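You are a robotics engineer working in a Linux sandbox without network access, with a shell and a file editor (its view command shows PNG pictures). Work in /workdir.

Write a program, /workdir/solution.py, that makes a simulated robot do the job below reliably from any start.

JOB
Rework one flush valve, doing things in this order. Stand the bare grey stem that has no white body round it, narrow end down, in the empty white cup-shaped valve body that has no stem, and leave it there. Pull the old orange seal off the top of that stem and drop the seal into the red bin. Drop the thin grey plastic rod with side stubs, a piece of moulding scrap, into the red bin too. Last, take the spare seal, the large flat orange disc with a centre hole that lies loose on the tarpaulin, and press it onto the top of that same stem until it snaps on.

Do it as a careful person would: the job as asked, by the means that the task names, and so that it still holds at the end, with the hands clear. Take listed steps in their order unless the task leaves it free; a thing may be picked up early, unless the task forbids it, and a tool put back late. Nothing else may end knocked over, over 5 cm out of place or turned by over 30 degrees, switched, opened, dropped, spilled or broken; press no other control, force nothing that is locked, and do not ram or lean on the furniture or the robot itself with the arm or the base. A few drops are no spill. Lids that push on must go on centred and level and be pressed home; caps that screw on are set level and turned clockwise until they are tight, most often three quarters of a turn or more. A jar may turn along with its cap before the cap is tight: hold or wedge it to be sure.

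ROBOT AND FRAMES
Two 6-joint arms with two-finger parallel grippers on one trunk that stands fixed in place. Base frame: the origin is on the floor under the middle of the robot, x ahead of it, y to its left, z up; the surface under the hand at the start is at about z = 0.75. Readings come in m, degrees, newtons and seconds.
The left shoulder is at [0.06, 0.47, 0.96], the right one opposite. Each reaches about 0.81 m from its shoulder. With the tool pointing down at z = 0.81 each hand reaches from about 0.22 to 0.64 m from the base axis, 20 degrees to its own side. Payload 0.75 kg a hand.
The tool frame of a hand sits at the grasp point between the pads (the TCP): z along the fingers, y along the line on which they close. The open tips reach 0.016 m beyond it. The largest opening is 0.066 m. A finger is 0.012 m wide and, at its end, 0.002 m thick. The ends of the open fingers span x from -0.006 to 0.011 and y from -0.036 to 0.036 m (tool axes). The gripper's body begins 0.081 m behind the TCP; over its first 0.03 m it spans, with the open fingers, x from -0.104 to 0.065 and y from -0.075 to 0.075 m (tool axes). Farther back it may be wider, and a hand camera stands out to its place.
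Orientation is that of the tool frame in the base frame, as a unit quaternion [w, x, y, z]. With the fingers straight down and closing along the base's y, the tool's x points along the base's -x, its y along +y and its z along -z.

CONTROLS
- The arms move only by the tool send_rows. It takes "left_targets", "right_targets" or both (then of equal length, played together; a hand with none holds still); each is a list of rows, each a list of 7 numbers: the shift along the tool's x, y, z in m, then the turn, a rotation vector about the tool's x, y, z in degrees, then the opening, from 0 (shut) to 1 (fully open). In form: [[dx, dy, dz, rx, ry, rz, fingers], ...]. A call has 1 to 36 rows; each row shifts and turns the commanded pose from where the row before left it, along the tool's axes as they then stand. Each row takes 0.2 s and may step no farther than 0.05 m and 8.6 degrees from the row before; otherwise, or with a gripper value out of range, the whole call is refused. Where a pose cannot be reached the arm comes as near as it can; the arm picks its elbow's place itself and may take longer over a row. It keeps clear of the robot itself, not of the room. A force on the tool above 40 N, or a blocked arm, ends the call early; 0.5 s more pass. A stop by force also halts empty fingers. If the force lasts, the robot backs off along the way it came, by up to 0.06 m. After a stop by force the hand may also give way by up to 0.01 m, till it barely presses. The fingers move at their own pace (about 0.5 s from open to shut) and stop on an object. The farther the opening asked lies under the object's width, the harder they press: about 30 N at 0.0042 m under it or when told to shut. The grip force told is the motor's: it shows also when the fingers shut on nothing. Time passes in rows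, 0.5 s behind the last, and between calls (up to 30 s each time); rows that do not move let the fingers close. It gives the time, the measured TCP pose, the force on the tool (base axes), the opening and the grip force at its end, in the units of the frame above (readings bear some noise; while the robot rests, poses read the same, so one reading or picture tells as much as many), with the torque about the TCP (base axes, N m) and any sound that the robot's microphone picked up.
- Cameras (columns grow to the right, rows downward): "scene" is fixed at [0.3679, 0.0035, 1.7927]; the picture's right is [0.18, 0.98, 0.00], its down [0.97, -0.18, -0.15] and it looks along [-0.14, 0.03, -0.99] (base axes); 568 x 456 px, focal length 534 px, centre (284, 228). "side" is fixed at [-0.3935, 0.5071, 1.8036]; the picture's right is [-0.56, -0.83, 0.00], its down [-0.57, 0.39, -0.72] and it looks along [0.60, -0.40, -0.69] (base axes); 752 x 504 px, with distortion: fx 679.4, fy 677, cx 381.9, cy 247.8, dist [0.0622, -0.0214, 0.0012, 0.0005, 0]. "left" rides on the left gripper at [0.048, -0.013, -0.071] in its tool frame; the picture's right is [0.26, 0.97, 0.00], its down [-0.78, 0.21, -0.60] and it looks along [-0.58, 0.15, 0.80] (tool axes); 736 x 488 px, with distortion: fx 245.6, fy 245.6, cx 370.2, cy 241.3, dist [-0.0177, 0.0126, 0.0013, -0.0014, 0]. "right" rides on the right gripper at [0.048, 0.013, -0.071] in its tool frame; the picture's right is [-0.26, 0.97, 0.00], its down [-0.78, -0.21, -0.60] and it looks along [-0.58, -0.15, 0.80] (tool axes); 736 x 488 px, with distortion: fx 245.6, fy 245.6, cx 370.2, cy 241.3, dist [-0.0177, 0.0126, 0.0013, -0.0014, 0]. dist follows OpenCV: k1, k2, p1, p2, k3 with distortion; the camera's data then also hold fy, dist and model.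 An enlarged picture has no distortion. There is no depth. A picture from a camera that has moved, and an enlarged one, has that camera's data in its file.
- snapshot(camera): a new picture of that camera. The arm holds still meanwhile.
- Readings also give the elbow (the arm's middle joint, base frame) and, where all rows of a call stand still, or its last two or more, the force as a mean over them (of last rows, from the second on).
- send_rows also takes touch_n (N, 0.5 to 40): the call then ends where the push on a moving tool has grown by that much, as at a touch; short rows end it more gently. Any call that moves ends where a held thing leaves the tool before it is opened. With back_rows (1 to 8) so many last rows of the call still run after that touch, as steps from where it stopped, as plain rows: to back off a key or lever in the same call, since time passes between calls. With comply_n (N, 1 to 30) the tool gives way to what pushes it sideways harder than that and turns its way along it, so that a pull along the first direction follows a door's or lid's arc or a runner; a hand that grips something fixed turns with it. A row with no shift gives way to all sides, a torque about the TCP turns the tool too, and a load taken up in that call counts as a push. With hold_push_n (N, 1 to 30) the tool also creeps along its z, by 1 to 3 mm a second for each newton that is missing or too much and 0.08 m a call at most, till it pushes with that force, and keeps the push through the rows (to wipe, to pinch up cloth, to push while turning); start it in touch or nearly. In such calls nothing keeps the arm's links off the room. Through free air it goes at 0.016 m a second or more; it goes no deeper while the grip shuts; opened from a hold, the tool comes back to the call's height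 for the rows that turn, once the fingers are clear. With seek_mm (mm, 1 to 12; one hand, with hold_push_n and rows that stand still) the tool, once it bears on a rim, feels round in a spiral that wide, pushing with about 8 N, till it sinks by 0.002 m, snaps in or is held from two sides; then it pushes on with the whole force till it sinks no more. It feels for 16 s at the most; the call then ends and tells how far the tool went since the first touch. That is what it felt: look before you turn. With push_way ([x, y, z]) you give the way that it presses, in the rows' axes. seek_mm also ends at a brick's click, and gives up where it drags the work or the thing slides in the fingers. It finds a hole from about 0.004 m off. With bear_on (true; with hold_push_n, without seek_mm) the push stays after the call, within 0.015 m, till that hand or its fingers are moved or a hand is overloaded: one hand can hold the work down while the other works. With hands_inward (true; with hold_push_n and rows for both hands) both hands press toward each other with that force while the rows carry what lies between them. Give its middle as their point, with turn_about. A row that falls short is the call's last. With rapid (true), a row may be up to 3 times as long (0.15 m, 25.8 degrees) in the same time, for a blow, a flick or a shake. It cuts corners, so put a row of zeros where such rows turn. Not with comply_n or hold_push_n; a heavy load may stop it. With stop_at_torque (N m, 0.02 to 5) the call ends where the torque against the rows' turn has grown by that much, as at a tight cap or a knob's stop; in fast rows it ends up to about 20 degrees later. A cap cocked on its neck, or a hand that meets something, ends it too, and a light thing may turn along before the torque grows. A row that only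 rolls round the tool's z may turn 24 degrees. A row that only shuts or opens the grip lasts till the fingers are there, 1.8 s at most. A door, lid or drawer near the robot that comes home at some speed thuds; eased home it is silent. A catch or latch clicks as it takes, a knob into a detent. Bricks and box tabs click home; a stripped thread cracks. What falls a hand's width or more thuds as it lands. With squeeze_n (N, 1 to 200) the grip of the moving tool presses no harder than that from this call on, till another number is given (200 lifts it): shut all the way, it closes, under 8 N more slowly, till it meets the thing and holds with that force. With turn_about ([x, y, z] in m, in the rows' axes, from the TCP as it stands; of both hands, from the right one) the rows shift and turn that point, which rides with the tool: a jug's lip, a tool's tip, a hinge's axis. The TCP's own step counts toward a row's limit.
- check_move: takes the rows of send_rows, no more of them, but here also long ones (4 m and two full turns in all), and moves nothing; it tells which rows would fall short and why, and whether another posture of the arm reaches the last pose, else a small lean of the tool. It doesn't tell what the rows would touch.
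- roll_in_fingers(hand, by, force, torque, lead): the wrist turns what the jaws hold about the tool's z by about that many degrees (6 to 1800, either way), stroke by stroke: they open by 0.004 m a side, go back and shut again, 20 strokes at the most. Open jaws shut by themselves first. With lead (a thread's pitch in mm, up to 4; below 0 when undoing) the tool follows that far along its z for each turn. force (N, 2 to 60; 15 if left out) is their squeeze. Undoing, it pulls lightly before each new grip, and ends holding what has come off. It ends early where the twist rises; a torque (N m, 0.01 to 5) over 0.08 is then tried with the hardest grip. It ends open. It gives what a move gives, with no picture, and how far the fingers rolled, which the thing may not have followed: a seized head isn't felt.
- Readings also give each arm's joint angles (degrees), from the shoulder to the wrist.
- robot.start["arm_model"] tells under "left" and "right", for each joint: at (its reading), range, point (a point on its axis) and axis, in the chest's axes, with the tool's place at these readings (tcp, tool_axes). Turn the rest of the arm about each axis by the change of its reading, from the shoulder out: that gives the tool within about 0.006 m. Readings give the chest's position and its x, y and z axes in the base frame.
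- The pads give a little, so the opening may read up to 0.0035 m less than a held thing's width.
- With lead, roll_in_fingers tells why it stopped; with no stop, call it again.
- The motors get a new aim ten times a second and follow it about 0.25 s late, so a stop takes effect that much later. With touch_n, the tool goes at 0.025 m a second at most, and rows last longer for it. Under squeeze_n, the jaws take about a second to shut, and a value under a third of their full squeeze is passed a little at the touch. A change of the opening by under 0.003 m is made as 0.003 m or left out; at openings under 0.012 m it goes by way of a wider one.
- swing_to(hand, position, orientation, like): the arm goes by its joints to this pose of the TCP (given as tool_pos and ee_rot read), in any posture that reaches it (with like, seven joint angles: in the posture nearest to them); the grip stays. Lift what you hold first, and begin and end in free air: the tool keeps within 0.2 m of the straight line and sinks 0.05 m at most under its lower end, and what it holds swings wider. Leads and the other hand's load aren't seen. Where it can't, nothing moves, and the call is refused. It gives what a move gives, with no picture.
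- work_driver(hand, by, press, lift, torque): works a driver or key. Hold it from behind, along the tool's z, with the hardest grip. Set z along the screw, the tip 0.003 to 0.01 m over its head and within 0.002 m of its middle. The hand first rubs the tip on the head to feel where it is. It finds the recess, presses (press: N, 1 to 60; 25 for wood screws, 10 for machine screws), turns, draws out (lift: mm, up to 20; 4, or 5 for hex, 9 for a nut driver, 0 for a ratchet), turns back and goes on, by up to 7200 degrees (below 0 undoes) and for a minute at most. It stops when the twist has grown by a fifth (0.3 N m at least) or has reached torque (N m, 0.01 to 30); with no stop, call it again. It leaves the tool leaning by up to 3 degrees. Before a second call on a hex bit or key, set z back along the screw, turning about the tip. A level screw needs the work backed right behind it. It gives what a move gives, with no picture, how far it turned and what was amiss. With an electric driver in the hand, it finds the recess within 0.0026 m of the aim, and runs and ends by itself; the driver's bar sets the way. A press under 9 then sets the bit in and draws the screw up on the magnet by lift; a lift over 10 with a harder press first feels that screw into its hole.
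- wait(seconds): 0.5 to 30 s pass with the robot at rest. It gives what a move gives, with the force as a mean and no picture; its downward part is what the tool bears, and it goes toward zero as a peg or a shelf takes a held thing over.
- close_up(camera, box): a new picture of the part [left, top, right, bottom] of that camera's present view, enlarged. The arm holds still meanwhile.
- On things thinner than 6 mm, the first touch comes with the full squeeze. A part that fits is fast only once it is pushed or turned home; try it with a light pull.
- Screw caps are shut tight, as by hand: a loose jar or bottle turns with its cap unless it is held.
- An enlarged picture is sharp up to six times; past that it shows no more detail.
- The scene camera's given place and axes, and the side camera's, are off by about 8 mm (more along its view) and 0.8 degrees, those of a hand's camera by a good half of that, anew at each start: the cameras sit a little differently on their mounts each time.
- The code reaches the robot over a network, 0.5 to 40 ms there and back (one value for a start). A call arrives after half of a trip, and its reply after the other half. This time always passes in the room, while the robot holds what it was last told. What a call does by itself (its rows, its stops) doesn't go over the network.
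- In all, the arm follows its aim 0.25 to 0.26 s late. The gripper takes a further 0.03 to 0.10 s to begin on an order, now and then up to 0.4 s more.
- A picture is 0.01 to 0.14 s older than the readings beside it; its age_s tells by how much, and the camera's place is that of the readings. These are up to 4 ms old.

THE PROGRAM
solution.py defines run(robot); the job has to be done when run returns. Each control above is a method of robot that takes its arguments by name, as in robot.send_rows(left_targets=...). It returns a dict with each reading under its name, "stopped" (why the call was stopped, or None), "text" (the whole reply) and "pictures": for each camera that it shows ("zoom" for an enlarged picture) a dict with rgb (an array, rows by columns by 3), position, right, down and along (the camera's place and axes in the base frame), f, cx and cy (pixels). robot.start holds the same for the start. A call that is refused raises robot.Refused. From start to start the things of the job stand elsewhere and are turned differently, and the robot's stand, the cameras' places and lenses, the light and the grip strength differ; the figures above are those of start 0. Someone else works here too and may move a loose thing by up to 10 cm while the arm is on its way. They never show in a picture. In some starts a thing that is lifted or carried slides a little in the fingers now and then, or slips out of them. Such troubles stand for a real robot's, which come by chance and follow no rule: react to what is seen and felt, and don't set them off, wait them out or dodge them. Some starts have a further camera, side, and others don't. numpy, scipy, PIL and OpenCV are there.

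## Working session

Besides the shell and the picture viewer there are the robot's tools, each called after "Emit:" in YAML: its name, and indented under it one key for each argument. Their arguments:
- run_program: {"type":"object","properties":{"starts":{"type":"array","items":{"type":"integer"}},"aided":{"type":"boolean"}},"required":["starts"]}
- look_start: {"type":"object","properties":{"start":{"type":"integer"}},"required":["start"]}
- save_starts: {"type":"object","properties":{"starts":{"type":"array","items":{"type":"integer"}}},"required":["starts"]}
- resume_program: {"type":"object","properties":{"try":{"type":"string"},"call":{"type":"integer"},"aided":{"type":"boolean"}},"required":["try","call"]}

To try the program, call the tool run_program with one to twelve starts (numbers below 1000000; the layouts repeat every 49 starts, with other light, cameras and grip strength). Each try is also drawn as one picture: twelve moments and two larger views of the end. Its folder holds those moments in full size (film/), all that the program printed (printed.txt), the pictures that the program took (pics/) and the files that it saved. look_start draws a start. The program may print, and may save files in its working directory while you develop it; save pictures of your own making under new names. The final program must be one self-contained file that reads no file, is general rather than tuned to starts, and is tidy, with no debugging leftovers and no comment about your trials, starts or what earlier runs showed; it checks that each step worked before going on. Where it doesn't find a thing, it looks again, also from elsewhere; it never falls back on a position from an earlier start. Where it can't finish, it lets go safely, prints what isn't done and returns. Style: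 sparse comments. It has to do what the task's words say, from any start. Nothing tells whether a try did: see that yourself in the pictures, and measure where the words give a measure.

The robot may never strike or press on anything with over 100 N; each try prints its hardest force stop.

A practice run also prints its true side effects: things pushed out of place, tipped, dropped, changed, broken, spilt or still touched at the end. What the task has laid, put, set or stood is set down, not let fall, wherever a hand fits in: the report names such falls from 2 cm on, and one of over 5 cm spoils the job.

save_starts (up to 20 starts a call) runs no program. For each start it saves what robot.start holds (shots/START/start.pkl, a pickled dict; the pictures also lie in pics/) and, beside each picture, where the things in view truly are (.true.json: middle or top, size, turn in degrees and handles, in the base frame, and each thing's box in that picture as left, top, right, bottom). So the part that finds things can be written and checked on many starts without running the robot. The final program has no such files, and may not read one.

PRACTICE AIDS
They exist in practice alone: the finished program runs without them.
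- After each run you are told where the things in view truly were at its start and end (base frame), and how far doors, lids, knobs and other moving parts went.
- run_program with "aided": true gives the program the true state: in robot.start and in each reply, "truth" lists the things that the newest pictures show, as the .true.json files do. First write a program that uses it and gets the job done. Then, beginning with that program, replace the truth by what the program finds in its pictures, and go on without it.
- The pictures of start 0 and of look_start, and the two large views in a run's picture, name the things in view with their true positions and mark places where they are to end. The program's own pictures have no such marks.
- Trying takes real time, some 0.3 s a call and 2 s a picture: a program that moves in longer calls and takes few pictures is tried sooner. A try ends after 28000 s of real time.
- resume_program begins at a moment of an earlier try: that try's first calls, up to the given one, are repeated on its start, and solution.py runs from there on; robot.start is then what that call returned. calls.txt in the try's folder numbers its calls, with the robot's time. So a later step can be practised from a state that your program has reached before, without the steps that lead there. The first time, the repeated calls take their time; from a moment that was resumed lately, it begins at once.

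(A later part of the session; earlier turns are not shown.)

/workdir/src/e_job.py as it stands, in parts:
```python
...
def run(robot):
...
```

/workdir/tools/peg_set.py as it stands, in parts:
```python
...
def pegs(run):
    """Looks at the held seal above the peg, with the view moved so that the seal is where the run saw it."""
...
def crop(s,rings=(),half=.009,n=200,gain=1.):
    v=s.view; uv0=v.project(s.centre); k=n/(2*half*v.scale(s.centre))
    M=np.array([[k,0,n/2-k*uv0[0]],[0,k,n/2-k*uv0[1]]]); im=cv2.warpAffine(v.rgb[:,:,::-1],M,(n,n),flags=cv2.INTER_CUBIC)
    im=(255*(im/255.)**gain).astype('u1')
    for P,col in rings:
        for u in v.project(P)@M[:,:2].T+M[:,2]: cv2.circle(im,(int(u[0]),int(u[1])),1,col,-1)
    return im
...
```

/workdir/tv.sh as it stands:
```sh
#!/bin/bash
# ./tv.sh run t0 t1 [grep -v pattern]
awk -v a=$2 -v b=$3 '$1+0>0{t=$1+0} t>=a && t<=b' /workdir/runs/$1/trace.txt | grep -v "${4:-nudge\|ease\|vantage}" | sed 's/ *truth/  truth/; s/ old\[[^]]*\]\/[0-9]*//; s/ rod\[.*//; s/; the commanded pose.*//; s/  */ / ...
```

Emit:
run_program:
  starts: [1135,1143,1150,1154,1164,1127,1130,1161,1128,1131,1133,1134]

```text
start 1135: the program ran to its end; ended at 450 s after 521 calls; force stops 0; side effects: none; picture: runs/045_start1135/film.png
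truly, at the start (base frame, m): pull-out valve stem middle [0.53, 0.08, 0.869], turned -90.0 degrees; take-apart flush valve middle [0.45, 0.22, 0.809], turned -90.0 degrees; orange seal middle [0.53, 0.08, 0.985], turned -90.0 degrees; reject bin middle [0.42, -0.17, 0.812], turned 0.0 degrees; plastic sprue middle [0.378, 0.021, 0.753], turned -100.0 degrees
truly, at the end (base frame, m): pull-out valve stem middle [0.449, 0.215, 0.869], turned -83.0 degrees; take-apart flush valve middle [0.45, 0.215, 0.809], turned -95.0 degrees; orange seal middle [0.403, -0.157, 0.756], turned -102.0 degrees; reject bin middle [0.42, -0.17, 0.812], turned 0.0 degrees; plastic sprue middle [0.382, -0.17, 0.761], turned 109.0 degrees; spare seal middle [0.449, 0.215, 0.985], turned -47.0 degrees; finished flush valve middle [0.528, 0.627, 0.809], turned -170.0 degrees; valve stem middle [0.523, 0.621, 0.807], slid to 0.0015 (shut 0.0, open -0.032)
truly, parts that move: valve stem slides from 0 (shut) to -32 (open) mm: 1.5 at the start, 0.4 to 1.5 on the way, 1.5 at the end
Trouble: the peg is not seen under the seal.
Done.
Done.

start 1143: the program ran to its end; ended at 660 s after 747 calls; force stops 0; side effects: none; picture: runs/045_start1143/film.png
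truly, at the start (base frame, m): pull-out valve stem middle [0.53, 0.08, 0.869], turned -90.0 degrees; take-apart flush valve middle [0.45, 0.22, 0.809], turned -90.0 degrees; orange seal middle [0.53, 0.08, 0.985], turned -90.0 degrees; reject bin middle [0.42, -0.17, 0.812], turned 0.0 degrees; plastic sprue middle [0.394, 0.119, 0.753], turned -121.0 degrees; spare seal middle [0.6, 0.2, 0.752], turned -90.0 degrees
truly, at the end (base frame, m): pull-out valve stem middle [0.447, 0.221, 0.869], turned -84.0 degrees; take-apart flush valve middle [0.448, 0.222, 0.809], turned -95.0 degrees; orange seal middle [0.432, -0.164, 0.756], turned -96.0 degrees; reject bin middle [0.42, -0.17, 0.812], turned 0.0 degrees; plastic sprue middle [0.427, -0.207, 0.757], turned -49.0 degrees; finished flush valve middle [0.528, 0.627, 0.809], turned -170.0 degrees; valve stem middle [0.523, 0.621, 0.807], slid to 0.0015 (shut 0.0, open -0.032)
truly, parts that move: valve stem slides from 0 (shut) to -32 (open) mm: 1.5 at the start, 0.4 to 1.5 on the way, 1.5 at the end
Trouble: the peg is not seen under the seal.
Trouble: the peg is not seen under the seal.
Trouble: the peg is not seen under the seal.
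Trouble: the stem has moved.
Trouble: the peg is not seen under the seal.
Trouble: the stem has moved.
Trouble: the stem has moved.
Trouble: the stem has moved.
Not done: pressing the spare seal on.
Not done: pressing the spare seal on.

start 1150: the program ran to its end; ended at 735 s after 818 calls; force stops 0; side effects: spare seal was dropped, not set down; picture: runs/045_start1150/film.png
truly, at the start (base frame, m): pull-out valve stem middle [0.53, 0.08, 0.869], turned -90.0 degrees; take-apart flush valve middle [0.45, 0.22, 0.809], turned -90.0 degrees; orange seal middle [0.53, 0.08, 0.985], turned -90.0 degrees; reject bin middle [0.42, -0.17, 0.812], turned 0.0 degrees; plastic sprue middle [0.297, 0.028, 0.753], turned 70.0 degrees; spare seal middle [0.6, 0.2, 0.752], turned -90.0 degrees
truly, at the end (base frame, m): pull-out valve stem middle [0.439, 0.213, 0.869], turned -86.0 degrees; take-apart flush valve middle [0.439, 0.213, 0.809], turned -97.0 degrees; orange seal middle [0.458, -0.179, 0.756], turned -105.0 degrees; reject bin middle [0.42, -0.17, 0.812], turned 0.0 degrees; plastic sprue middle [0.418, -0.186, 0.757], turned -65.0 degrees; spare seal middle [0.439, 0.213, 0.985], turned -161.0 degrees; finished flush valve middle [0.528, 0.627, 0.809], turned -170.0 degrees; valve stem middle [0.523, 0.621, 0.807], slid to 0.0015 (shut 0.0, open -0.032)
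truly, parts that move: valve stem slides from 0 (shut) to -32 (open) mm: 1.5 at the start, 0.4 to 1.5 on the way, 1.5 at the end
Trouble: the peg is not seen under the seal.
Trouble: the peg is not seen under the seal.
Trouble: the peg is not seen under the seal.
Trouble: the peg is not seen under the seal.
Trouble: the left arm was stopped: stopped in row 12 (left hand): the held thing left the tool; the commanded pose is now the measured one.
Trouble: the spare seal was upside down.
Done.
Done.

start 1154: the program ran to its end; ended at 586 s after 654 calls; force stops 0; side effects: none; picture: runs/045_start1154/film.png
truly, at the start (base frame, m): pull-out valve stem middle [0.53, 0.08, 0.869], turned -90.0 degrees; take-apart flush valve middle [0.45, 0.22, 0.809], turned -90.0 degrees; orange seal middle [0.53, 0.08, 0.985], turned -90.0 degrees; reject bin middle [0.42, -0.17, 0.812], turned 0.0 degrees; plastic sprue middle [0.3, 0.031, 0.753], turned 150.0 degrees; spare seal middle [0.6, 0.2, 0.752], turned -90.0 degrees
truly, at the end (base frame, m): pull-out valve stem middle [0.45, 0.222, 0.869], turned -82.0 degrees; take-apart flush valve middle [0.449, 0.221, 0.809], turned -93.0 degrees; orange seal middle [0.408, -0.146, 0.756], turned -102.0 degrees; reject bin middle [0.42, -0.17, 0.812], turned 0.0 degrees; plastic sprue middle [0.385, -0.197, 0.757], turned -30.0 degrees; finished flush valve middle [0.528, 0.627, 0.809], turned -170.0 degrees; valve stem middle [0.523, 0.621, 0.807], slid to 0.0015 (shut 0.0, open -0.032)
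truly, parts that move: valve stem slides from 0 (shut) to -32 (open) mm: 1.5 at the start, 0.4 to 1.5 on the way, 1.5 at the end
Trouble: the peg is not seen under the seal.
Trouble: the peg is not seen under the seal.
Trouble: the peg is not seen under the seal.
Trouble: the peg is not seen under the seal.
Trouble: the peg is not seen under the seal.
Trouble: the peg is not seen under the seal.
Trouble: the peg is not seen under the seal.
Trouble: the peg is not seen under the seal.
Not done: pressing the spare seal on.
Not done: pressing the spare seal on.

start 1164: the program ran to its end; ended at 418 s after 495 calls; force stops 0; side effects: none; picture: runs/045_start1164/film.png
truly, at the start (base frame, m): pull-out valve stem middle [0.53, 0.08, 0.869], turned -90.0 degrees; take-apart flush valve middle [0.45, 0.22, 0.809], turned -90.0 degrees; orange seal middle [0.53, 0.08, 0.985], turned -90.0 degrees; reject bin middle [0.42, -0.17, 0.812], turned 0.0 degrees; plastic sprue middle [0.302, 0.066, 0.753], turned -68.0 degrees; spare seal middle [0.6, 0.2, 0.752], turned -90.0 degrees; finished flush valve middle [0.528, 0.627, 0.809], turned -170.0 degrees
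truly, at the end (base frame, m): pull-out valve stem middle [0.452, 0.217, 0.869], turned -82.0 degrees; take-apart flush valve middle [0.451, 0.217, 0.809], turned -94.0 degrees; orange seal middle [0.419, -0.144, 0.756], turned -102.0 degrees; reject bin middle [0.42, -0.17, 0.812], turned 0.0 degrees; plastic sprue middle [0.407, -0.126, 0.761], turned -59.0 degrees; spare seal middle [0.452, 0.217, 0.985], turned -52.0 degrees; finished flush valve middle [0.528, 0.627, 0.809], turned -170.0 degrees; valve stem middle [0.523, 0.621, 0.807], slid to 0.0015 (shut 0.0, open -0.032)
truly, parts that move: valve stem slides from 0 (shut) to -32 (open) mm: 1.5 at the start, 0.4 to 1.5 on the way, 1.5 at the end
Done.
Done.

start 1127: the program ran to its end; ended at 384 s after 446 calls; force stops 0; side effects: none; picture: runs/045_start1127/film.png
truly, at the start (base frame, m): pull-out valve stem middle [0.43, 0.13, 0.869], turned -90.0 degrees; take-apart flush valve middle [0.35, 0.27, 0.809], turned -90.0 degrees; orange seal middle [0.43, 0.13, 0.985], turned -90.0 degrees; reject bin middle [0.32, -0.12, 0.812], turned 0.0 degrees; plastic sprue middle [0.235, 0.135, 0.753], turned 142.0 degrees; spare seal middle [0.5, 0.25, 0.752], turned -90.0 degrees; finished flush valve middle [0.428, 0.677, 0.809], turned -170.0 degrees; valve stem middle [0.423, 0.671, 0.807], slid to 0.0015 (shut 0.0, open -0.032)
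truly, at the end (base frame, m): pull-out valve stem middle [0.354, 0.272, 0.869], turned -84.0 degrees; take-apart flush valve middle [0.353, 0.272, 0.809], turned -95.0 degrees; orange seal middle [0.314, -0.074, 0.756], turned -106.0 degrees; reject bin middle [0.32, -0.12, 0.813], turned 0.0 degrees; plastic sprue middle [0.335, -0.074, 0.761], turned 119.0 degrees; spare seal middle [0.354, 0.272, 0.985], turned -95.0 degrees; finished flush valve middle [0.428, 0.677, 0.809], turned -170.0 degrees; valve stem middle [0.423, 0.671, 0.807], slid to 0.0015 (shut 0.0, open -0.032)
truly, parts that move: valve stem slides from 0 (shut) to -32 (open) mm: 1.5 at the start, 0.4 to 1.5 on the way, 1.5 at the end
Done.
Done.

start 1130: the program ran to its end; ended at 339 s after 387 calls; force stops 0; side effects: none; picture: runs/045_start1130/film.png
truly, at the start (base frame, m): pull-out valve stem middle [0.43, 0.08, 0.869], turned -90.0 degrees; take-apart flush valve middle [0.35, 0.22, 0.809], turned -90.0 degrees; orange seal middle [0.43, 0.08, 0.985], turned -90.0 degrees; reject bin middle [0.32, -0.17, 0.812], turned 0.0 degrees; plastic sprue middle [0.252, 0.022, 0.753], turned -112.0 degrees; rubber washer middle [0.527, -0.113, 0.79], turned 25.0 degrees; rubber washer middle [0.507, -0.136, 0.778], turned 122.0 degrees; rubber washer middle [0.538, -0.105, 0.789], turned 144.0 degrees; rubber washer middle [0.514, -0.142, 0.778], turned 87.0 degrees; rubber washer middle [0.521, -0.152, 0.779], turned 82.0 degrees; rubber washer middle [0.527, -0.161, 0.779], turned -179.0 degrees; rubber washer middle [0.536, -0.173, 0.778], turned -121.0 degrees; spare seal middle [0.5, 0.2, 0.752], turned -90.0 degrees; rubber washer middle [0.589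, -0.134, 0.806], turned -51.0 degrees; rubber washer middle [0.562, -0.139, 0.774], turned -118.0 degrees; rubber washer middle [0.548, -0.183, 0.776], turned -64.0 degrees
truly, at the end (base frame, m): pull-out valve stem middle [0.33, 0.208, 0.869], turned -84.0 degrees; take-apart flush valve middle [0.33, 0.207, 0.809], turned -96.0 degrees; orange seal middle [0.305, -0.145, 0.756], turned -107.0 degrees; reject bin middle [0.32, -0.17, 0.812], turned 0.0 degrees; plastic sprue middle [0.244, -0.143, 0.757], turned 92.0 degrees; spare seal middle [0.33, 0.208, 0.985], turned -101.0 degrees; finished flush valve middle [0.428, 0.627, 0.809], turned -170.0 degrees; valve stem middle [0.423, 0.621, 0.807], slid to 0.0015 (shut 0.0, open -0.032); rubber washer middle [0.43, 0.744, 0.87], turned -111.0 degrees; valve base middle [0.433, 0.742, 0.872], turned -111.0 degrees; valve base middle [0.482, 0.697, 0.837], turned -170.0 degrees; valve base middle [0.547, -0.347, 0.784], turned 131.0 degrees
truly, parts that move: valve stem slides from 0 (shut) to -32 (open) mm: 1.5 at the start, 0.4 to 1.5 on the way, 1.5 at the end
Done.
Done.

start 1161: the program ran to its end; ended at 608 s after 667 calls; force stops 0; side effects: spare seal was dropped, not set down; picture: runs/045_start1161/film.png
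truly, at the start (base frame, m): pull-out valve stem middle [0.43, 0.08, 0.869], turned -90.0 degrees; take-apart flush valve middle [0.35, 0.22, 0.809], turned -90.0 degrees; orange seal middle [0.43, 0.08, 0.985], turned -90.0 degrees; reject bin middle [0.32, -0.17, 0.812], turned 0.0 degrees; plastic sprue middle [0.256, 0.123, 0.753], turned -89.0 degrees; spare seal middle [0.5, 0.2, 0.752], turned -90.0 degrees; rubber washer middle [0.527, -0.113, 0.79], turned 25.0 degrees; rubber washer middle [0.507, -0.136, 0.778], turned 122.0 degrees; rubber washer middle [0.538, -0.105, 0.789], turned 144.0 degrees; rubber washer middle [0.514, -0.142, 0.778], turned 87.0 degrees; rubber washer middle [0.521, -0.152, 0.779], turned 82.0 degrees; rubber washer middle [0.527, -0.161, 0.779], turned -179.0 degrees; rubber washer middle [0.536, -0.173, 0.778], turned -121.0 degrees; rubber washer middle [0.589, -0.134, 0.806], turned -51.0 degrees; rubber washer middle [0.562, -0.139, 0.774], turned -118.0 degrees; rubber washer middle [0.548, -0.183, 0.776], turned -64.0 degrees
truly, at the end (base frame, m): pull-out valve stem middle [0.349, 0.222, 0.869], turned -87.0 degrees; take-apart flush valve middle [0.349, 0.222, 0.809], turned -97.0 degrees; orange seal middle [0.31, -0.123, 0.756], turned -111.0 degrees; reject bin middle [0.32, -0.17, 0.813], turned 0.0 degrees; plastic sprue middle [0.406, -0.104, 0.757], turned -87.0 degrees; spare seal middle [0.349, 0.222, 0.985], turned -136.0 degrees; finished flush valve middle [0.428, 0.627, 0.809], turned -170.0 degrees; valve stem middle [0.423, 0.621, 0.807], slid to 0.0015 (shut 0.0, open -0.032); rubber washer middle [0.43, 0.744, 0.87], turned -111.0 degrees; valve base middle [0.433, 0.742, 0.872], turned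 -111.0 degrees; valve base middle [0.482, 0.697, 0.837], turned -170.0 degrees; rubber washer middle [0.48, 0.694, 0.836], turned -170.0 degrees; valve base middle [0.547, -0.347, 0.784], turned 131.0 degrees
truly, parts that move: valve stem slides from 0 (shut) to -32 (open) mm: 1.5 at the start, 0.4 to 1.5 on the way, 1.5 at the end
Trouble: the stem is not where it was.
Trouble: the stem is not where it was.
Trouble: the left arm was stopped: stopped in row 2 (left hand): the held thing left the tool; the commanded pose is now the measured one.
Trouble: the peg is not seen under the seal.
Trouble: the peg is not seen under the seal.
Trouble: the peg is not seen under the seal.
Trouble: the seal does not lie right in the fingers.
Trouble: the left arm was stopped: stopped in row 1 (left hand): the held thing left the tool; the commanded pose is now the measured one.
Done.
Done.

start 1128: the program ran to its end; ended at 455 s after 561 calls; force stops 0; side effects: none; picture: runs/045_start1128/film.png
truly, at the start (base frame, m): pull-out valve stem middle [0.43, 0.13, 0.869], turned -90.0 degrees; take-apart flush valve middle [0.35, 0.27, 0.809], turned -90.0 degrees; orange seal middle [0.43, 0.13, 0.985], turned -90.0 degrees; reject bin middle [0.32, -0.12, 0.812], turned 0.0 degrees; plastic sprue middle [0.249, 0.179, 0.753], turned 6.0 degrees; spare seal middle [0.5, 0.25, 0.752], turned -90.0 degrees
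truly, at the end (base frame, m): pull-out valve stem middle [0.352, 0.273, 0.869], turned -83.0 degrees; take-apart flush valve middle [0.352, 0.273, 0.809], turned -95.0 degrees; orange seal middle [0.319, -0.079, 0.756], turned -106.0 degrees; reject bin middle [0.32, -0.12, 0.813], turned 0.0 degrees; plastic sprue middle [0.319, -0.077, 0.761], turned 109.0 degrees; spare seal middle [0.352, 0.273, 0.985], turned -98.0 degrees; finished flush valve middle [0.428, 0.677, 0.809], turned -170.0 degrees; valve stem middle [0.423, 0.671, 0.807], slid to 0.0015 (shut 0.0, open -0.032)
truly, parts that move: valve stem slides from 0 (shut) to -32 (open) mm: 1.5 at the start, 0.4 to 1.5 on the way, 1.5 at the end
Done.
Done.

start 1131: the program ran to its end; ended at 504 s after 603 calls; force stops 0; side effects: none; picture: runs/045_start1131/film.png
truly, at the start (base frame, m): pull-out valve stem middle [0.43, 0.13, 0.869], turned -90.0 degrees; take-apart flush valve middle [0.35, 0.27, 0.809], turned -90.0 degrees; orange seal middle [0.43, 0.13, 0.985], turned -90.0 degrees; reject bin middle [0.32, -0.12, 0.812], turned 0.0 degrees; plastic sprue middle [0.327, 0.143, 0.753], turned -32.0 degrees; spare seal middle [0.5, 0.25, 0.752], turned -90.0 degrees
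truly, at the end (base frame, m): pull-out valve stem middle [0.353, 0.276, 0.869], turned -79.0 degrees; take-apart flush valve middle [0.352, 0.276, 0.809], turned -91.0 degrees; orange seal middle [0.294, -0.096, 0.756], turned -105.0 degrees; reject bin middle [0.32, -0.12, 0.812], turned 0.0 degrees; plastic sprue middle [0.377, -0.082, 0.757], turned -52.0 degrees; spare seal middle [0.353, 0.276, 0.985], turned -137.0 degrees; finished flush valve middle [0.428, 0.677, 0.809], turned -170.0 degrees; valve stem middle [0.423, 0.671, 0.807], slid to 0.0015 (shut 0.0, open -0.032)
truly, parts that move: valve stem slides from 0 (shut) to -32 (open) mm: 1.5 at the start, 1.5 to 1.5 on the way, 1.5 at the end
Trouble: the left arm was stopped: stopped in row 2 (left hand): the held thing left the tool; the commanded pose is now the measured one.
Trouble: the left arm was stopped: stopped in row 3 (left hand): the held thing left the tool; the commanded pose is now the measured one.
Done.
Done.

start 1133: the program ran to its end; ended at 505 s after 565 calls; force stops 0; side effects: none; picture: runs/045_start1133/film.png
truly, at the start (base frame, m): pull-out valve stem middle [0.43, 0.08, 0.869], turned -90.0 degrees; take-apart flush valve middle [0.35, 0.22, 0.809], turned -90.0 degrees; orange seal middle [0.43, 0.08, 0.985], turned -90.0 degrees; reject bin middle [0.32, -0.17, 0.812], turned 0.0 degrees; plastic sprue middle [0.343, 0.084, 0.753], turned 146.0 degrees; rubber washer middle [0.527, -0.113, 0.79], turned 25.0 degrees; rubber washer middle [0.507, -0.136, 0.778], turned 122.0 degrees; spare seal middle [0.5, 0.2, 0.752], turned -90.0 degrees; rubber washer middle [0.538, -0.104, 0.789], turned 144.0 degrees; rubber washer middle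 [0.514, -0.142, 0.778], turned 87.0 degrees; rubber washer middle [0.521, -0.152, 0.779], turned 82.0 degrees; rubber washer middle [0.527, -0.16, 0.779], turned -179.0 degrees; rubber washer middle [0.536, -0.173, 0.778], turned -121.0 degrees; rubber washer middle [0.589, -0.134, 0.806], turned -51.0 degrees; rubber washer middle [0.562, -0.139, 0.774], turned -118.0 degrees; rubber washer middle [0.548, -0.183, 0.776], turned -64.0 degrees
truly, at the end (base frame, m): pull-out valve stem middle [0.353, 0.22, 0.869], turned -86.0 degrees; take-apart flush valve middle [0.353, 0.22, 0.809], turned -97.0 degrees; orange seal middle [0.315, -0.136, 0.756], turned -107.0 degrees; reject bin middle [0.32, -0.17, 0.813], turned 0.0 degrees; plastic sprue middle [0.318, -0.142, 0.761], turned 106.0 degrees; finished flush valve middle [0.428, 0.627, 0.809], turned -170.0 degrees; valve stem middle [0.423, 0.621, 0.807], slid to 0.0015 (shut 0.0, open -0.032); rubber washer middle [0.43, 0.744, 0.87], turned -111.0 degrees; valve base middle [0.433, 0.743, 0.872], turned -111.0 degrees; valve base middle [0.482, 0.698, 0.837], turned -170.0 degrees; rubber washer middle [0.48, 0.695, 0.836], turned -170.0 degrees; valve base middle [0.547, -0.347, 0.784], turned 131.0 degrees; spare seal middle [0.416, 0.254, 0.752], turned -74.0 degrees
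truly, parts that move: valve stem slides from 0 (shut) to -32 (open) mm: 1.5 at the start, -2.3 to 1.5 on the way, 1.5 at the end
Trouble: the stem has moved.
Trouble: the stem has moved.
Trouble: the left arm was stopped: stopped in row 2 (left hand): the held thing left the tool; the commanded pose is now the measured one.
Trouble: there is no room to take the spare.
Trouble: there is no room to take the spare.
Trouble: there is no room to take the spare.
Trouble: there is no room to take the spare.
Trouble: the peg is not seen under the seal.
Not done: pressing the spare seal on.
Not done: pressing the spare seal on.

start 1134: the program ran to its end; ended at 289 s after 332 calls; force stops 0; side effects: open valve was pushed out of place; picture: runs/045_start1134/film.png
truly, at the start (base frame, m): pull-out valve stem middle [0.43, 0.08, 0.869], turned -90.0 degrees; take-apart flush valve middle [0.35, 0.22, 0.809], turned -90.0 degrees; orange seal middle [0.43, 0.08, 0.985], turned -90.0 degrees; reject bin middle [0.32, -0.17, 0.812], turned 0.0 degrees; plastic sprue middle [0.24, 0.099, 0.753], turned 4.0 degrees; spare seal middle [0.5, 0.2, 0.752], turned -90.0 degrees; rubber washer middle [0.527, -0.113, 0.79], turned 25.0 degrees; rubber washer middle [0.507, -0.136, 0.778], turned 122.0 degrees; rubber washer middle [0.514, -0.142, 0.778], turned 87.0 degrees; rubber washer middle [0.538, -0.104, 0.789], turned 144.0 degrees; rubber washer middle [0.521, -0.152, 0.779], turned 82.0 degrees; rubber washer middle [0.527, -0.16, 0.779], turned -179.0 degrees; rubber washer middle [0.536, -0.173, 0.778], turned -121.0 degrees; rubber washer middle [0.589, -0.134, 0.806], turned -51.0 degrees; rubber washer middle [0.562, -0.139, 0.774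], turned -118.0 degrees; rubber washer middle [0.548, -0.183, 0.776], turned -64.0 degrees
truly, at the end (base frame, m): pull-out valve stem middle [0.361, 0.083, 0.776], turned -172.0 degrees; take-apart flush valve middle [0.355, 0.167, 0.785], turned -166.0 degrees; orange seal middle [0.354, -0.033, 0.781], turned -172.0 degrees; reject bin middle [0.32, -0.17, 0.813], turned 0.0 degrees; plastic sprue middle [0.24, 0.099, 0.753], turned 4.0 degrees; finished flush valve middle [0.428, 0.627, 0.809], turned -170.0 degrees; valve stem middle [0.423, 0.621, 0.807], slid to 0.0015 (shut 0.0, open -0.032); rubber washer middle [0.43, 0.744, 0.87], turned -111.0 degrees; valve base middle [0.433, 0.743, 0.872], turned -111.0 degrees; valve base middle [0.482, 0.698, 0.837], turned -170.0 degrees; rubber washer middle [0.48, 0.695, 0.836], turned -170.0 degrees; valve base middle [0.547, -0.347, 0.784], turned 131.0 degrees
truly, parts that move: valve stem slides from 0 (shut) to -32 (open) mm: 1.5 at the start, -2.3 to 1.5 on the way, 1.5 at the end
Trouble: the stem can't be found.
Trouble: the stem can't be found.
Trouble: the stem can't be found.
Trouble: the stem can't be found.
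Trouble: the stem can't be found.
Trouble: the stem can't be found.
Trouble: the stem can't be found.
Trouble: the stem can't be found.
Not done: pulling the old seal off; dropping the old seal into the bin; sliding the valve back to its place; dropping the sprue into the bin; pressing the spare seal on.
Not done: pulling the old seal off; dropping the old seal into the bin; sliding the valve back to its place; dropping the sprue into the bin; pressing the spare seal on.
```

```bash
cd /workdir; grep -n "== bin_sprue" runs/045_start1154/trace.txt; ./tv.sh 045_start1154 300 420 "nudge\|ease" | head -60
```

```text
126:== bin_sprue done at call 362, 317 s
 300.7 L track [0.2812 0.0434 1.04 ] err [ 0.5 -0.6 2.5] off [ 1.3 4.3 19.9] F [-0.2 2.2 -8.7]
 311.8 TEXT call 359 heard: thud
 311.8 L fingers 1 0.066 [ 0.3823 -0.1316 0.9348] F [-2. 3.5 3.1]
== bin_sprue done at call 362, 317 s
 316.8 L glance spare[0.5893 0.2041 0.752 ]
 316.8 L glance bare stem[0.4373 0.2264 0.962 ]
 316.8 L grasp clear 0.015 cost 1.08 gap 0.066 z [-0.0692 -0.335 -0.9397] y [ 0.9793 -0.2023 0. ] entry [-50. 86.6 272.2]
 330.5 L track [0.5706 0.2361 0.8878] err [-0.6 0.8 -2.2] off [ 1.9 2.5 -17.2] F [-23.8 8.7 -0.3]
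 330.5 L locate SPARE [0.5977 0.198 0.7439] d [ 8.4 -6.1 -8.1] n [ 0.4 -0.3] fit 1.00
 336.0 L track [0.5976 0.1978 0.8197] err [ 0.6 -1.5 -0.1] off [ -1.8 7.9 -19.5] F [-30.3 13.3 0. ]
 336.0 L locate SPARE [0.5982 0.1969 0.7439] d [ 0.5 -1.1 -0.1] n [-0.2 -0.1] fit 0.99
 338.4 L track [0.5982 0.1968 0.7896] err [-1.5 0. -3.4] off [ -1.3 8.6 -20.9] F [-27.9 13. 3.9]
 338.4 L locate SPARE [0.5978 0.1982 0.7429] d [-0.4 1.2 -0.9] n [0. 0.2] fit 0.93
 347.4 L track [0.5977 0.198 0.7747] err [ 0.9 -0.4 1.8] off [ 2.4 6.6 -1.1] F [ 31. -11.1 -4.1]
 355.2 L bear at [0.8 0.1 2.2] free 5.2 F [ 3.2 1.2 11.3] off [ -1.8 11.9 -26.3]
 360.3 L fingers 0 0.0556 [0.596 0.1993 0.7617] F [-17.2 7.1 -0.4]
 363.8 L track [0.596 0.1993 0.7917] err [ 1.4 -0.1 1.1] off [6.4 6.6 6.8] F [13.6 -5.6 -7.7]
 376.0 L track [0.5392 0.2905 1.04 ] err [ 0.4 1.4 -0.1] off [-0.5 -1.5 6. ] F [ 0.6 -1. -8.6]
 377.3 L locate SEAL [0.5141 0.3048 1.0726] d [-2.2 0.7 2.5] n [0. 0.5] fit 0.84
 377.3 L vantage [10. 17.3 95. ]
 380.5 L locate FLANGE [0.4552 0.2187 0.9601] d [-0.9 -3. -2.2] n [ 0.1 -0.3] fit 0.95
 380.5 L locate SEAL [0.4672 0.2416 1.0614] d [ 0.2 0.1 -0.2] n [0.4 1.7] fit 0.94
 380.5 L vantage [ 6.1 -34.5 50. ]
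 384.8 L track [0.4607 0.1845 1.0266] err [-0.5 1.1 -2.3] off [ 3.5 -3.5 -18.7] F [-13.1 10.4 -4.1]
 384.8 L locate FLANGE [0.455 0.2211 0.9614] d [-0.3 2.4 1.3] n [0.2 1.8] fit 0.68
 384.8 L vantage [20. 0. 42.]
 387.9 L track [0.4743 0.2213 1.0199] err [ 0.2 0.4 -2. ] off [ 0.4 0.2 -1.6] F [ 8. -5.8 -2.2]
 387.9 L locate FLANGE [0.4533 0.2212 0.9607] d [-1.7 0.1 -0.8] n [0. 0.] fit 0.52
 389.8 L track [0.4527 0.2215 1.0112] err [ 0.2 -0.4 0.4] off [-1. 0.3 -5.2] F [ 16.5 -10.4 3.5]
 389.8 L locate SEAL [0.4535 0.2209 0.9951] d [ 0. 0.1 -0. ] n [0. 0.1] fit 0.93
 peg None
Trouble: the peg is not seen under the seal.
 391.5 L recovered at call 451 load spare
 391.5 L locate SEAL [0.4529 0.2222 1.0554] d [-0. -0.1 0. ] n [ 0. -0.2] fit 0.94
 395.7 L glance bare stem[0.4373 0.2264 0.962 ]
 395.7 L locate SEAL [0.304 0.4389 1.1326] d [-0.1 -0. 0.1] n [13.8 0.6] fit 0.92
 395.7 L vantage [10. 17.3 95. ]
 400.4 L locate FLANGE [0.4569 0.2185 0.9603] d [ 3.6 -2.7 -0.4] n [ 0.1 -1.6] fit 0.97
 400.4 L locate SEAL [0.4566 0.2447 1.0722] d [ 0.2 -0. -0.1] n [-0.6 3.9] fit 0.93
 400.4 L vantage [ 6.1 -34.5 50. ]
 405.3 L track [0.4623 0.1843 1.0268] err [0.1 1.4 0.8] off [ 4.7 -4.2 -19.8] F [-12.2 9.9 -4.6]
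 405.3 L locate FLANGE [0.4545 0.2204 0.9611] d [-2.4 1.9 0.8] n [-0.1 1.4] fit 0.82
 405.3 L vantage [20. 0. 42.]
 408.1 L track [0.4739 0.2206 1.0196] err [ 0.2 0.7 -1.8] off [ 0.5 0.3 -3.5] F [10.6 -8.4 -1.6]
 408.1 L locate FLANGE [0.4534 0.2215 0.9606] d [-1.1 1.1 -0.5] n [0. 0.] fit 0.52
 410.0 L track [0.4527 0.2217 1.0112] err [-0.3 -0.1 0.8] off [-0.2 -1. -6.3] F [14.7 -9.3 4.1]
 410.0 L locate SEAL [0.4531 0.2215 0.9955] d [-0. 0.1 -0. ] n [-0. -0.] fit 0.89
 peg None
Trouble: the peg is not seen under the seal.
 411.8 L recovered at call 472 load spare
 411.8 L locate SEAL [0.4508 0.2226 1.0538] d [-0. -0.1 -0. ] n [ 0.3 -0.4] fit 0.94
 415.9 L glance bare stem[0.4373 0.2264 0.962 ]
 415.9 L locate SEAL [0.304 0.438 1.1331] d [-0.1 -0. 0.1] n [13.9 0.6] fit 0.93
 415.9 L vantage [10. 17.3 95. ]
```

```bash
cd /workdir && python3 - <<'E'
from tools.t_peg3 import *
S=[]
for r in ('045_start1135','045_start1143','045_start1150','045_start1154','045_start1161','045_start1133'): S+=pegs(r)
tiles=[]
for s in S:
    if 'None' in s.said:
        im=crop(s,[],half=.012,n=190,gain=.7)
        cv2.putText(im,f'{s.run[-4:]} {s.t:.0f} z{(s.centre[2])*1e3:.1f}',(2,12),0,.4,(255,255,255),1)
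        tiles.append(im)
print(len(tiles))
while len(tiles)%7: tiles.append(tiles[0]*0)
cv2.imwrite('v/peg_new.png',np.vstack([np.hstack(tiles[i:i+7]) for i in range(0,len(tiles),7)]))
E
```

```text
22
```

View /workdir/v/peg_new.png

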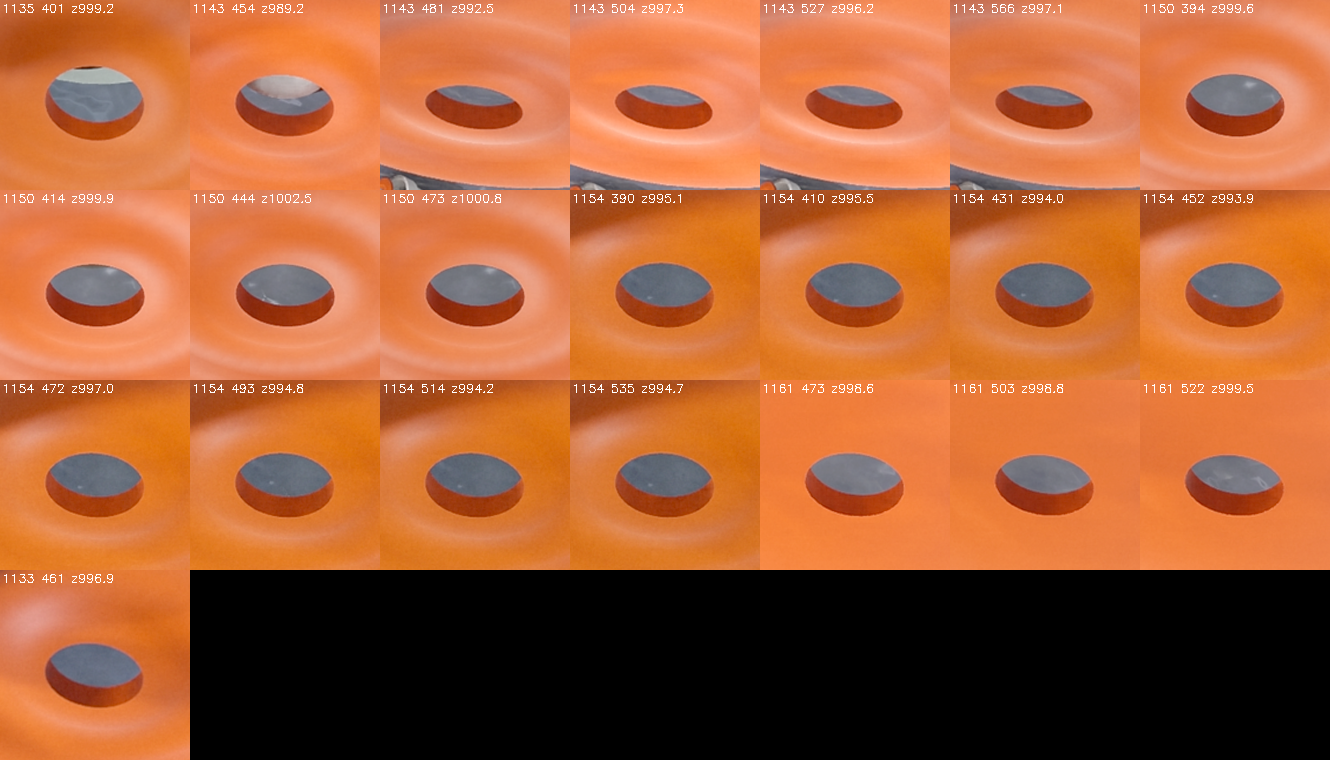

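```bash
cd /workdir && ls runs/045_start1150 | head -30; cat runs/045_start1150/printed.txt | tail -12; ./tv.sh 045_start1150 470 735 "nudge\|ease\|vantage\|track\|FLANGE" | head -80
```

```text
calls.txt
film
film.png
pics
printed.txt
solution.py
state_bin_seal.txt
state_bin_sprue.txt
state_call432.txt
state_call453.txt
state_call487.txt
state_call519.txt
state_call522.txt
state_call709.txt
state_fit_spare.txt
state_prepare.txt
state_pull_seal.txt
state_slide_home.txt
state_stand_stem.txt
trace.txt
Trouble: the peg is not seen under the seal.
Trouble: the peg is not seen under the seal.
Trouble: the peg is not seen under the seal.
Trouble: the peg is not seen under the seal.
Trouble: the left arm was stopped: stopped in row 12 (left hand): the held thing left the tool; the commanded pose is now the measured one.
Trouble: the spare seal was upside down.
Done.
Done.
 472.9 L locate SEAL [0.4397 0.2096 1.0008] d [-0.1 0. 0.1] n [-0.1 0.1] fit 0.88
 peg None
Trouble: the peg is not seen under the seal.
 474.7 L recovered at call 519 load spare
 474.7 L locate SEAL [0.4383 0.212 1.0571] d [ 0. -0. -0.] n [ 0.7 -0.6] fit 0.91
 478.3 TEXT call 521 heard: thud, thud
 478.3 TEXT call 521 stopped in row 12 (left hand): the held thing left the tool
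Trouble: the left arm was stopped: stopped in row 12 (left hand): the held thing left the tool
 480.0 L fingers 1 0.0656 [0.3527 0.3569 1.1247] F [1.6 0.7 2.5]
 480.0 L recovered at call 522 load None
 483.3 L glance spare[0.3571 0.1176 0.752 ]
 485.2 L glance bare stem[0.44 0.2229 0.962 ]
 485.2 L grasp clear 0.030 cost 0.15 gap 0.066 z [ 0. 0. -1.] y [ 0.9964 -0.0845 0. ] entry [ 0. 0. 274.]
 495.6 L locate SPARE [0.3562 0.1339 0.7542] d [-0.8 16.3 2.2] n [-0.4 2.2] fit 1.00
 500.2 L locate SPARE [0.354 0.1329 0.7537] d [-2.3 -1. -0.4] n [-0.1 -0.3] fit 1.00
 502.5 L locate SPARE [0.3533 0.1323 0.7538] d [-0.7 -0.6 0. ] n [-0.1 0. ] fit 1.00
 509.3 L bear at [-0.4 0.9 -0.6] free 6.2 F [-8.5 10.7 12.3] off [-3.9 0.5 -8.3]
 514.0 L fingers 0 0.0556 [0.3523 0.1306 0.7674] F [ 0.6 -0.8 -0.4]
 526.4 L locate SEAL [0.3568 0.116 1.0767] d [-0.9 -0.3 -0.6] n [-2.1 2.7] fit 0.90
 529.8 L locate SEAL [0.4801 0.2571 1.063 ] d [ 0. -0. -0.2] n [0.4 3. ] fit 0.91
 542.3 L locate SEAL [0.4379 0.2096 0.9986] d [ 0. -0. 0.] n [-0.3 0.1] fit 0.90
 peg [ 0.3 -1. -9.7]
 547.8 L locate SEAL [0.4376 0.2085 0.9945] d [-0. -0. 0.] n [ 0.2 -0. ] fit 0.90
 peg [-0. -0.1 -5.6]
 551.7 L bear at [ 0.3 0.1 -5.7] free 4 F [ 7.4 -4.8 10.7] off [-3.5 0.8 -3.4]
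 551.7 L locate SEAL [0.4379 0.2086 0.9865] d [ 0. -0. -0.] n [ 0.2 -0.1] fit 0.90
 sunk
 563.0 L locate SEAL [0.4373 0.2084 0.9861] d [-0. -0. 0.2] n [0.3 0.3] fit 0.89
 sunk
 564.6 L fingers 1 0.066 [0.438 0.2079 0.9934] F [-5.7 3.3 0. ]
 568.4 L let go
 573.1 L locate SEAL [0.4356 0.2115 0.9807] d [-2.5 1.5 -6.4] n [-1.6 1. ] fit 1.00
 575.8 L locate SEAL [0.4351 0.2115 0.9815] d [-0.5 -0. 0.8] n [-0.5 -0.5] fit 1.00
 577.4 L locate SEAL [0.4354 0.2115 0.9815] d [ 0.4 -0. 0. ] n [-0.1 -0. ] fit 1.00
 582.2 L fingers 0 0.0556 [0.4384 0.2169 0.9859] F [13.8 -4.4 -0.1]
 586.9 L grasp clear 0.068 cost 4.96 gap 0.066 z [ 0.1261 -0.7324 -0.6691] y [0.9855 0.1697 0. ] entry [ 0. 0. 273.3]
 612.1 L bear at [ 1.1 -0.7 -7.7] free 5.8 F [-12.6 2.3 11.6] off [-3. 2.1 -8.6]
 630.3 L fingers 1.0 0.0656 [0.5629 0.3194 0.761 ] F [12.3 -0.9 -0.2]
Trouble: the spare seal was upside down.
 644.8 L fingers 1 0.0656 [0.5718 0.2895 1.0584] F [-5. -0.5 -6.9]
 644.8 L recovered at call 709 load None
 647.6 L glance spare[0.5499 0.2955 0.752 ]
 649.5 L glance bare stem[0.4546 0.2133 0.962 ]
 649.5 L grasp clear 0.038 cost 0.05 gap 0.066 z [ 0. 0. -1.] y [0.0799 0.9968 0. ] entry [-25. 43.3 274. ]
 658.3 L locate SPARE [0.5698 0.3159 0.7533] d [19.9 20.4 1.3] n [ 2.5 -0.3] fit 1.00
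 662.9 L locate SPARE [0.5686 0.319 0.7518] d [-1.2 3.1 -1.5] n [-0.1 0.1] fit 1.00
 665.5 L locate SPARE [0.5679 0.3183 0.7515] d [-0.7 -0.8 -0.3] n [-0.1 0.1] fit 1.00
 675.0 L bear at [-1.2 -0.4 -0.1] free 4.5 F [-20.3 6.6 9.9] off [-3.5 2.5 -8.7]
 680.3 L fingers 0 0.0568 [0.567 0.3184 0.766 ] F [-8.7 1.6 0. ]
 693.1 L locate SEAL [0.5158 0.3422 1.0578] d [-1.1 0.4 0. ] n [-2. 0.3] fit 0.99
 695.3 L locate SEAL [0.4787 0.2559 1.0616] d [ 0. -0. -0.1] n [0.5 1.8] fit 0.98
 710.3 L locate SEAL [0.4355 0.2105 0.9993] d [ 0. -0. 0.] n [-0.1 -0.1] fit 0.94
 peg [ 0.3 -1.5 -9.6]
 719.5 L locate SEAL [0.4363 0.2092 0.9964] d [ 0. 0. -0.] n [ 0.2 -0.1] fit 0.95
 peg [-0.8 0. -6.7]
 722.0 L bear at [ 0.8 -0.8 -5.8] free 4 F [12.7 -9.3 11.1] off [-4.6 1.8 0.4]
 722.0 L locate SEAL [0.4363 0.2085 0.9872] d [-0. -0. 0.] n [0. 0.] fit 0.93
 sunk
 725.1 TEXT call 806 heard: snap
 727.2 L fingers 1 0.066 [0.4341 0.2084 1.0008] F [-9.2 6.3 -3.1]
 730.9 L let go
 732.8 L locate SEAL [0.4382 0.2092 0.9874] d [ 2.2 -1.1 -0.6] n [0.6 0.9] fit 1.00
 732.8 L locate CUP [0.4399 0.2089 0.8712] d [ 1.6 -0.3 0.9] n [0. 0.] fit 0.57
== fit_spare done at call 817, 733 s
Done.
```

```bash
cd /workdir && ./tv.sh 045_start1161 300 608 "nudge\|ease\|vantage\|track" | head -100
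```

```text
 303.7 L sprue [0.2517 0.1145 0.753 ] d [-2.4 7.6 -0. ] len 0.0994 ang 0.2
 306.9 L sprue [0.2523 0.1154 0.753 ] d [0.6 1. 0. ] len 0.1000 ang 0.1
 313.8 L bear at [-0.9 2.8 -1.2] free 6.3 F [-11.2 19.4 16. ] off [ -0.6 3.8 -22.2]
 316.9 L fingers 0 0.0052 [0.2511 0.1149 0.7651] F [-0.9 2.6 0.4]
 341.5 L fingers 1 0.0658 [ 0.3066 -0.1245 0.9362] F [-0.8 3.9 2.9]
== bin_sprue done at call 367, 346 s
 346.4 L glance spare[0.5094 0.2163 0.752 ]
 346.4 L glance bare stem[0.3566 0.2373 0.962 ]
 346.4 L grasp clear 0.039 cost 0.00 gap 0.066 z [ 0. 0. -1.] y [0.4918 0.8707 0. ] entry [ 0. 50. 274.]
 356.2 L locate SPARE [0.5013 0.1958 0.7517] d [ -8.1 -20.5 -0.3] n [-1. 0.7] fit 1.00
 361.1 L locate SPARE [0.4994 0.1957 0.7513] d [-1.9 -0. -0.4] n [ 0.2 -0.1] fit 1.00
 363.6 L locate SPARE [0.4992 0.1958 0.7512] d [-0.2 0.1 -0.1] n [-0.2 0.1] fit 1.00
 371.9 L bear at [-0.2 0.2 0.5] free 5.5 F [-9.8 5.8 11.7] off [ -3. 7.1 -23. ]
 376.4 L fingers 0 0.056 [0.4997 0.1955 0.7659] F [0.6 0.7 2.1]
 390.8 L locate SEAL [0.4866 0.2811 1.0734] d [-0.3 0.1 0.4] n [-1.8 0.4] fit 0.92
 393.1 L locate FLANGE [0.345 0.2112 0.9642] d [-3.9 -1.8 0.1] n [-1.3 -1.4] fit 0.83
 393.1 L locate SEAL [0.4044 0.2378 1.0616] d [ 0. -0. 0.] n [2.7 2.8] fit 0.93
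 397.2 TEXT call 423 heard: thud, thud
 397.2 TEXT call 423 stopped in row 2 (left hand): the held thing left the tool
Trouble: the left arm was stopped: stopped in row 2 (left hand): the held thing left the tool
 398.9 L fingers 1 0.0658 [0.3788 0.1963 1.0553] F [-2.2 2. -2.4]
 398.9 L recovered at call 424 load None
 400.9 L glance spare[0.3788 0.0063 0.752 ]
 400.9 L glance bare stem[0.3567 0.2373 0.962 ]
 400.9 L grasp clear 0.009 cost 1.39 gap 0.066 z [ 0.0331 -0.4213 -0.9063] y [0.9969 0.0784 0. ] entry [ 0. 0. 272.1]
 414.1 L locate SPARE [ 0.3713 -0.0135 0.7537] d [ -7.5 -19.8 1.7] n [1.9 1.5] fit 1.00
 418.9 L locate SPARE [ 0.3713 -0.0115 0.7529] d [-0. 2.1 -0.8] n [-0.1 0.2] fit 1.00
 421.2 L locate SPARE [ 0.3718 -0.0113 0.753 ] d [0.6 0.2 0.1] n [-0.1 -0.1] fit 0.97
 429.0 L bear at [ 0.8 -0.6 0.3] free 5.0 F [-0.1 3. 10.6] off [ -7.1 1.5 -11.1]
 432.8 L fingers 0 0.0563 [ 0.3709 -0.0107 0.7693] F [ 6.6 -8.7 1.7]
 450.6 L locate SEAL [0.3748 0.0098 1.054 ] d [-0.6 -3.3 0.1] n [0. 0.5] fit 0.88
 454.4 L locate FLANGE [0.3499 0.2144 0.9668] d [1. 1.4 2.7] n [ 1.3 -1. ] fit 0.94
 454.4 L locate SEAL [0.3524 0.2302 1.0561] d [ 0.2 -0.1 -0.2] n [-0.9 0.4] fit 0.82
 458.7 L locate FLANGE [0.3476 0.2148 0.9654] d [-2.2 0.4 -1.5] n [0.7 1. ] fit 0.87
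 464.2 L locate FLANGE [0.3498 0.2158 0.965 ] d [ 2.1 1. -0.3] n [0. 0.] fit 0.52
 473.1 L locate SEAL [0.35 0.2164 0.9986] d [-0. -0. -0.] n [-0.2 0.1] fit 0.83
 peg None
Trouble: the peg is not seen under the seal.
 474.9 L recovered at call 511 load spare
 474.9 L locate SEAL [0.3487 0.2166 1.0435] d [-0.9 0.8 -2.5] n [ 4.2 -3.8] fit 0.88
 478.8 L glance bare stem[0.3566 0.2373 0.962 ]
 478.8 L locate SEAL [0.3029 0.4328 1.1223] d [-0.2 0. 0.2] n [22.6 -3. ] fit 0.93
 482.8 L locate FLANGE [0.3505 0.2135 0.9671] d [ 0.7 -2.3 2.1] n [-0.7 -0.9] fit 0.92
 482.8 L locate SEAL [0.3448 0.2378 1.0635] d [ 0.1 -0.1 -0.1] n [-0.1 1. ] fit 0.84
 487.1 L locate FLANGE [0.3484 0.2149 0.9658] d [-2.1 1.4 -1.3] n [0.9 0.7] fit 0.72
 492.8 L locate FLANGE [0.3505 0.2159 0.9654] d [ 2.1 1. -0.4] n [0. 0.] fit 0.42
 503.0 L locate SEAL [0.3499 0.2165 0.9988] d [ 0.1 -0. -0. ] n [ 0.1 -0.4] fit 0.86
 peg None
Trouble: the peg is not seen under the seal.
 504.5 L recovered at call 545 load spare
 504.5 L locate SEAL [0.3501 0.2156 1.0421] d [-0. -0. -0.] n [ 0.7 -1. ] fit 0.82
 508.3 L glance bare stem[0.3567 0.2373 0.962 ]
 508.3 L locate SEAL [0.3035 0.4311 1.1221] d [-0.2 0. 0.2] n [22. -2.7] fit 0.93
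 512.1 L locate FLANGE [0.351 0.2129 0.967 ] d [ 0.6 -3.1 1.6] n [-1. -0.8] fit 0.90
 512.1 L locate SEAL [0.3479 0.2388 1.0674] d [ 0.1 -0.1 -0.1] n [0.2 1.1] fit 0.84
 516.2 L locate FLANGE [0.3457 0.2159 0.9664] d [-5.3 3.1 -0.6] n [-0.5 1.4] fit 0.69
 519.5 L locate FLANGE [0.3486 0.2164 0.9659] d [ 2.9 0.4 -0.5] n [0. 0.] fit 0.48
 522.0 L locate SEAL [0.3491 0.2162 0.9995] d [ 0.1 -0. -0.1] n [-0.4 -0. ] fit 0.82
 peg None
Trouble: the peg is not seen under the seal.
 523.6 L recovered at call 566 load spare
 523.6 L locate SEAL [0.3471 0.2168 1.0424] d [-0. -0. 0.] n [-0. -0.4] fit 0.83
 527.4 L glance bare stem[0.3566 0.2373 0.962 ]
 527.4 L locate SEAL NONE [0.3018 0.435 1.1254]
Trouble: the seal does not lie right in the fingers.
 527.4 L recovered at call 570 load spare
 527.4 L locate SEAL NONE [0.3018 0.435 1.1254]
 528.6 TEXT call 572 stopped in row 1 (left hand): the held thing left the tool
Trouble: the left arm was stopped: stopped in row 1 (left hand): the held thing left the tool
 530.4 L fingers 1 0.0658 [0.3044 0.4354 1.1458] F [-2.1 0.5 -2.5]
 530.4 L recovered at call 573 load None
 531.9 L glance spare[0.3211 0.4287 0.752 ]
 533.9 L glance bare stem[0.3566 0.2373 0.962 ]
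 533.9 L grasp clear 0.029 cost 0.10 gap 0.066 z [ 0. 0. -1.] y [-0.3583 0.9336 0. ] entry [ 0. 0. 274.]
 541.6 L locate SPARE [0.316 0.4307 0.7525] d [-5.1 1.9 0.5] n [-1.6 -0.6] fit 1.00
 546.1 L locate SPARE [0.3149 0.4301 0.752 ] d [-1.2 -0.6 -0.5] n [-0.2 -0.4] fit 1.00
 548.5 L locate SPARE [0.3148 0.43 0.7521] d [-0. -0.1 0.1] n [-0.1 -0.3] fit 1.00
 554.5 L bear at [0.2 0.4 0. ] free 6.8 F [-4.4 1.7 22.3] off [-1.1 -1. -5. ]
 556.8 L fingers 0 0.0565 [0.3165 0.4305 0.7662] F [ 1.8 0.6 -0.3]
 569.4 L locate SEAL [0.3236 0.4292 1.0686] d [-0.5 -0.1 0.1] n [-1. -0.2] fit 0.94
 572.9 L locate FLANGE [0.3469 0.2107 0.9639] d [-1.7 -5.7 -2. ] n [ 0.2 -0.9] fit 0.88
 572.9 L locate SEAL [0.3992 0.2471 1.0605] d [ 0. -0.1 0. ] n [0.1 0.7] fit 0.96
 576.1 L locate FLANGE [0.3464 0.2126 0.9633] d [-0.5 1.9 -0.6] n [-0.4 0.3] fit 0.87
 579.9 L locate FLANGE [0.3452 0.213 0.9632] d [-1.1 0.5 -0. ] n [0. 0.] fit 0.47
 582.5 L locate SEAL [0.3453 0.2125 0.9982] d [-0. 0. -0.] n [-0.1 0.2] fit 0.95
 peg [ -0.7 2. -10.2]
 584.9 L locate SEAL [0.3442 0.2142 0.9942] d [ 0. -0. -0.] n [-0.3 0.2] fit 0.96
 peg [ 1.3 0.8 -6.2]
 591.8 L bear at [ 0.8 -1.6 -4.7] free 4 F [ 5.5 -3.6 10.3] off [-2.2 -0.4 -1.6]
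 591.8 L locate SEAL [0.3464 0.2132 0.9865] d [ 0. -0. -0.] n [-0.2 0.2] fit 0.94
 sunk
 597.1 TEXT call 655 heard: snap
 600.3 L fingers 1 0.0661 [0.3463 0.2106 0.9993] F [-0.5 1.1 -0.4]
 604.4 L let go
 605.9 L locate SEAL [0.3459 0.2156 0.9865] d [0.7 2.6 0.3] n [0.9 1.9] fit 1.00
 605.9 L locate CUP [0.3452 0.2168 0.8701] d [-0.7 1.2 0.6] n [0. 0.] fit 0.59
== fit_spare done at call 666, 606 s
Done.
```

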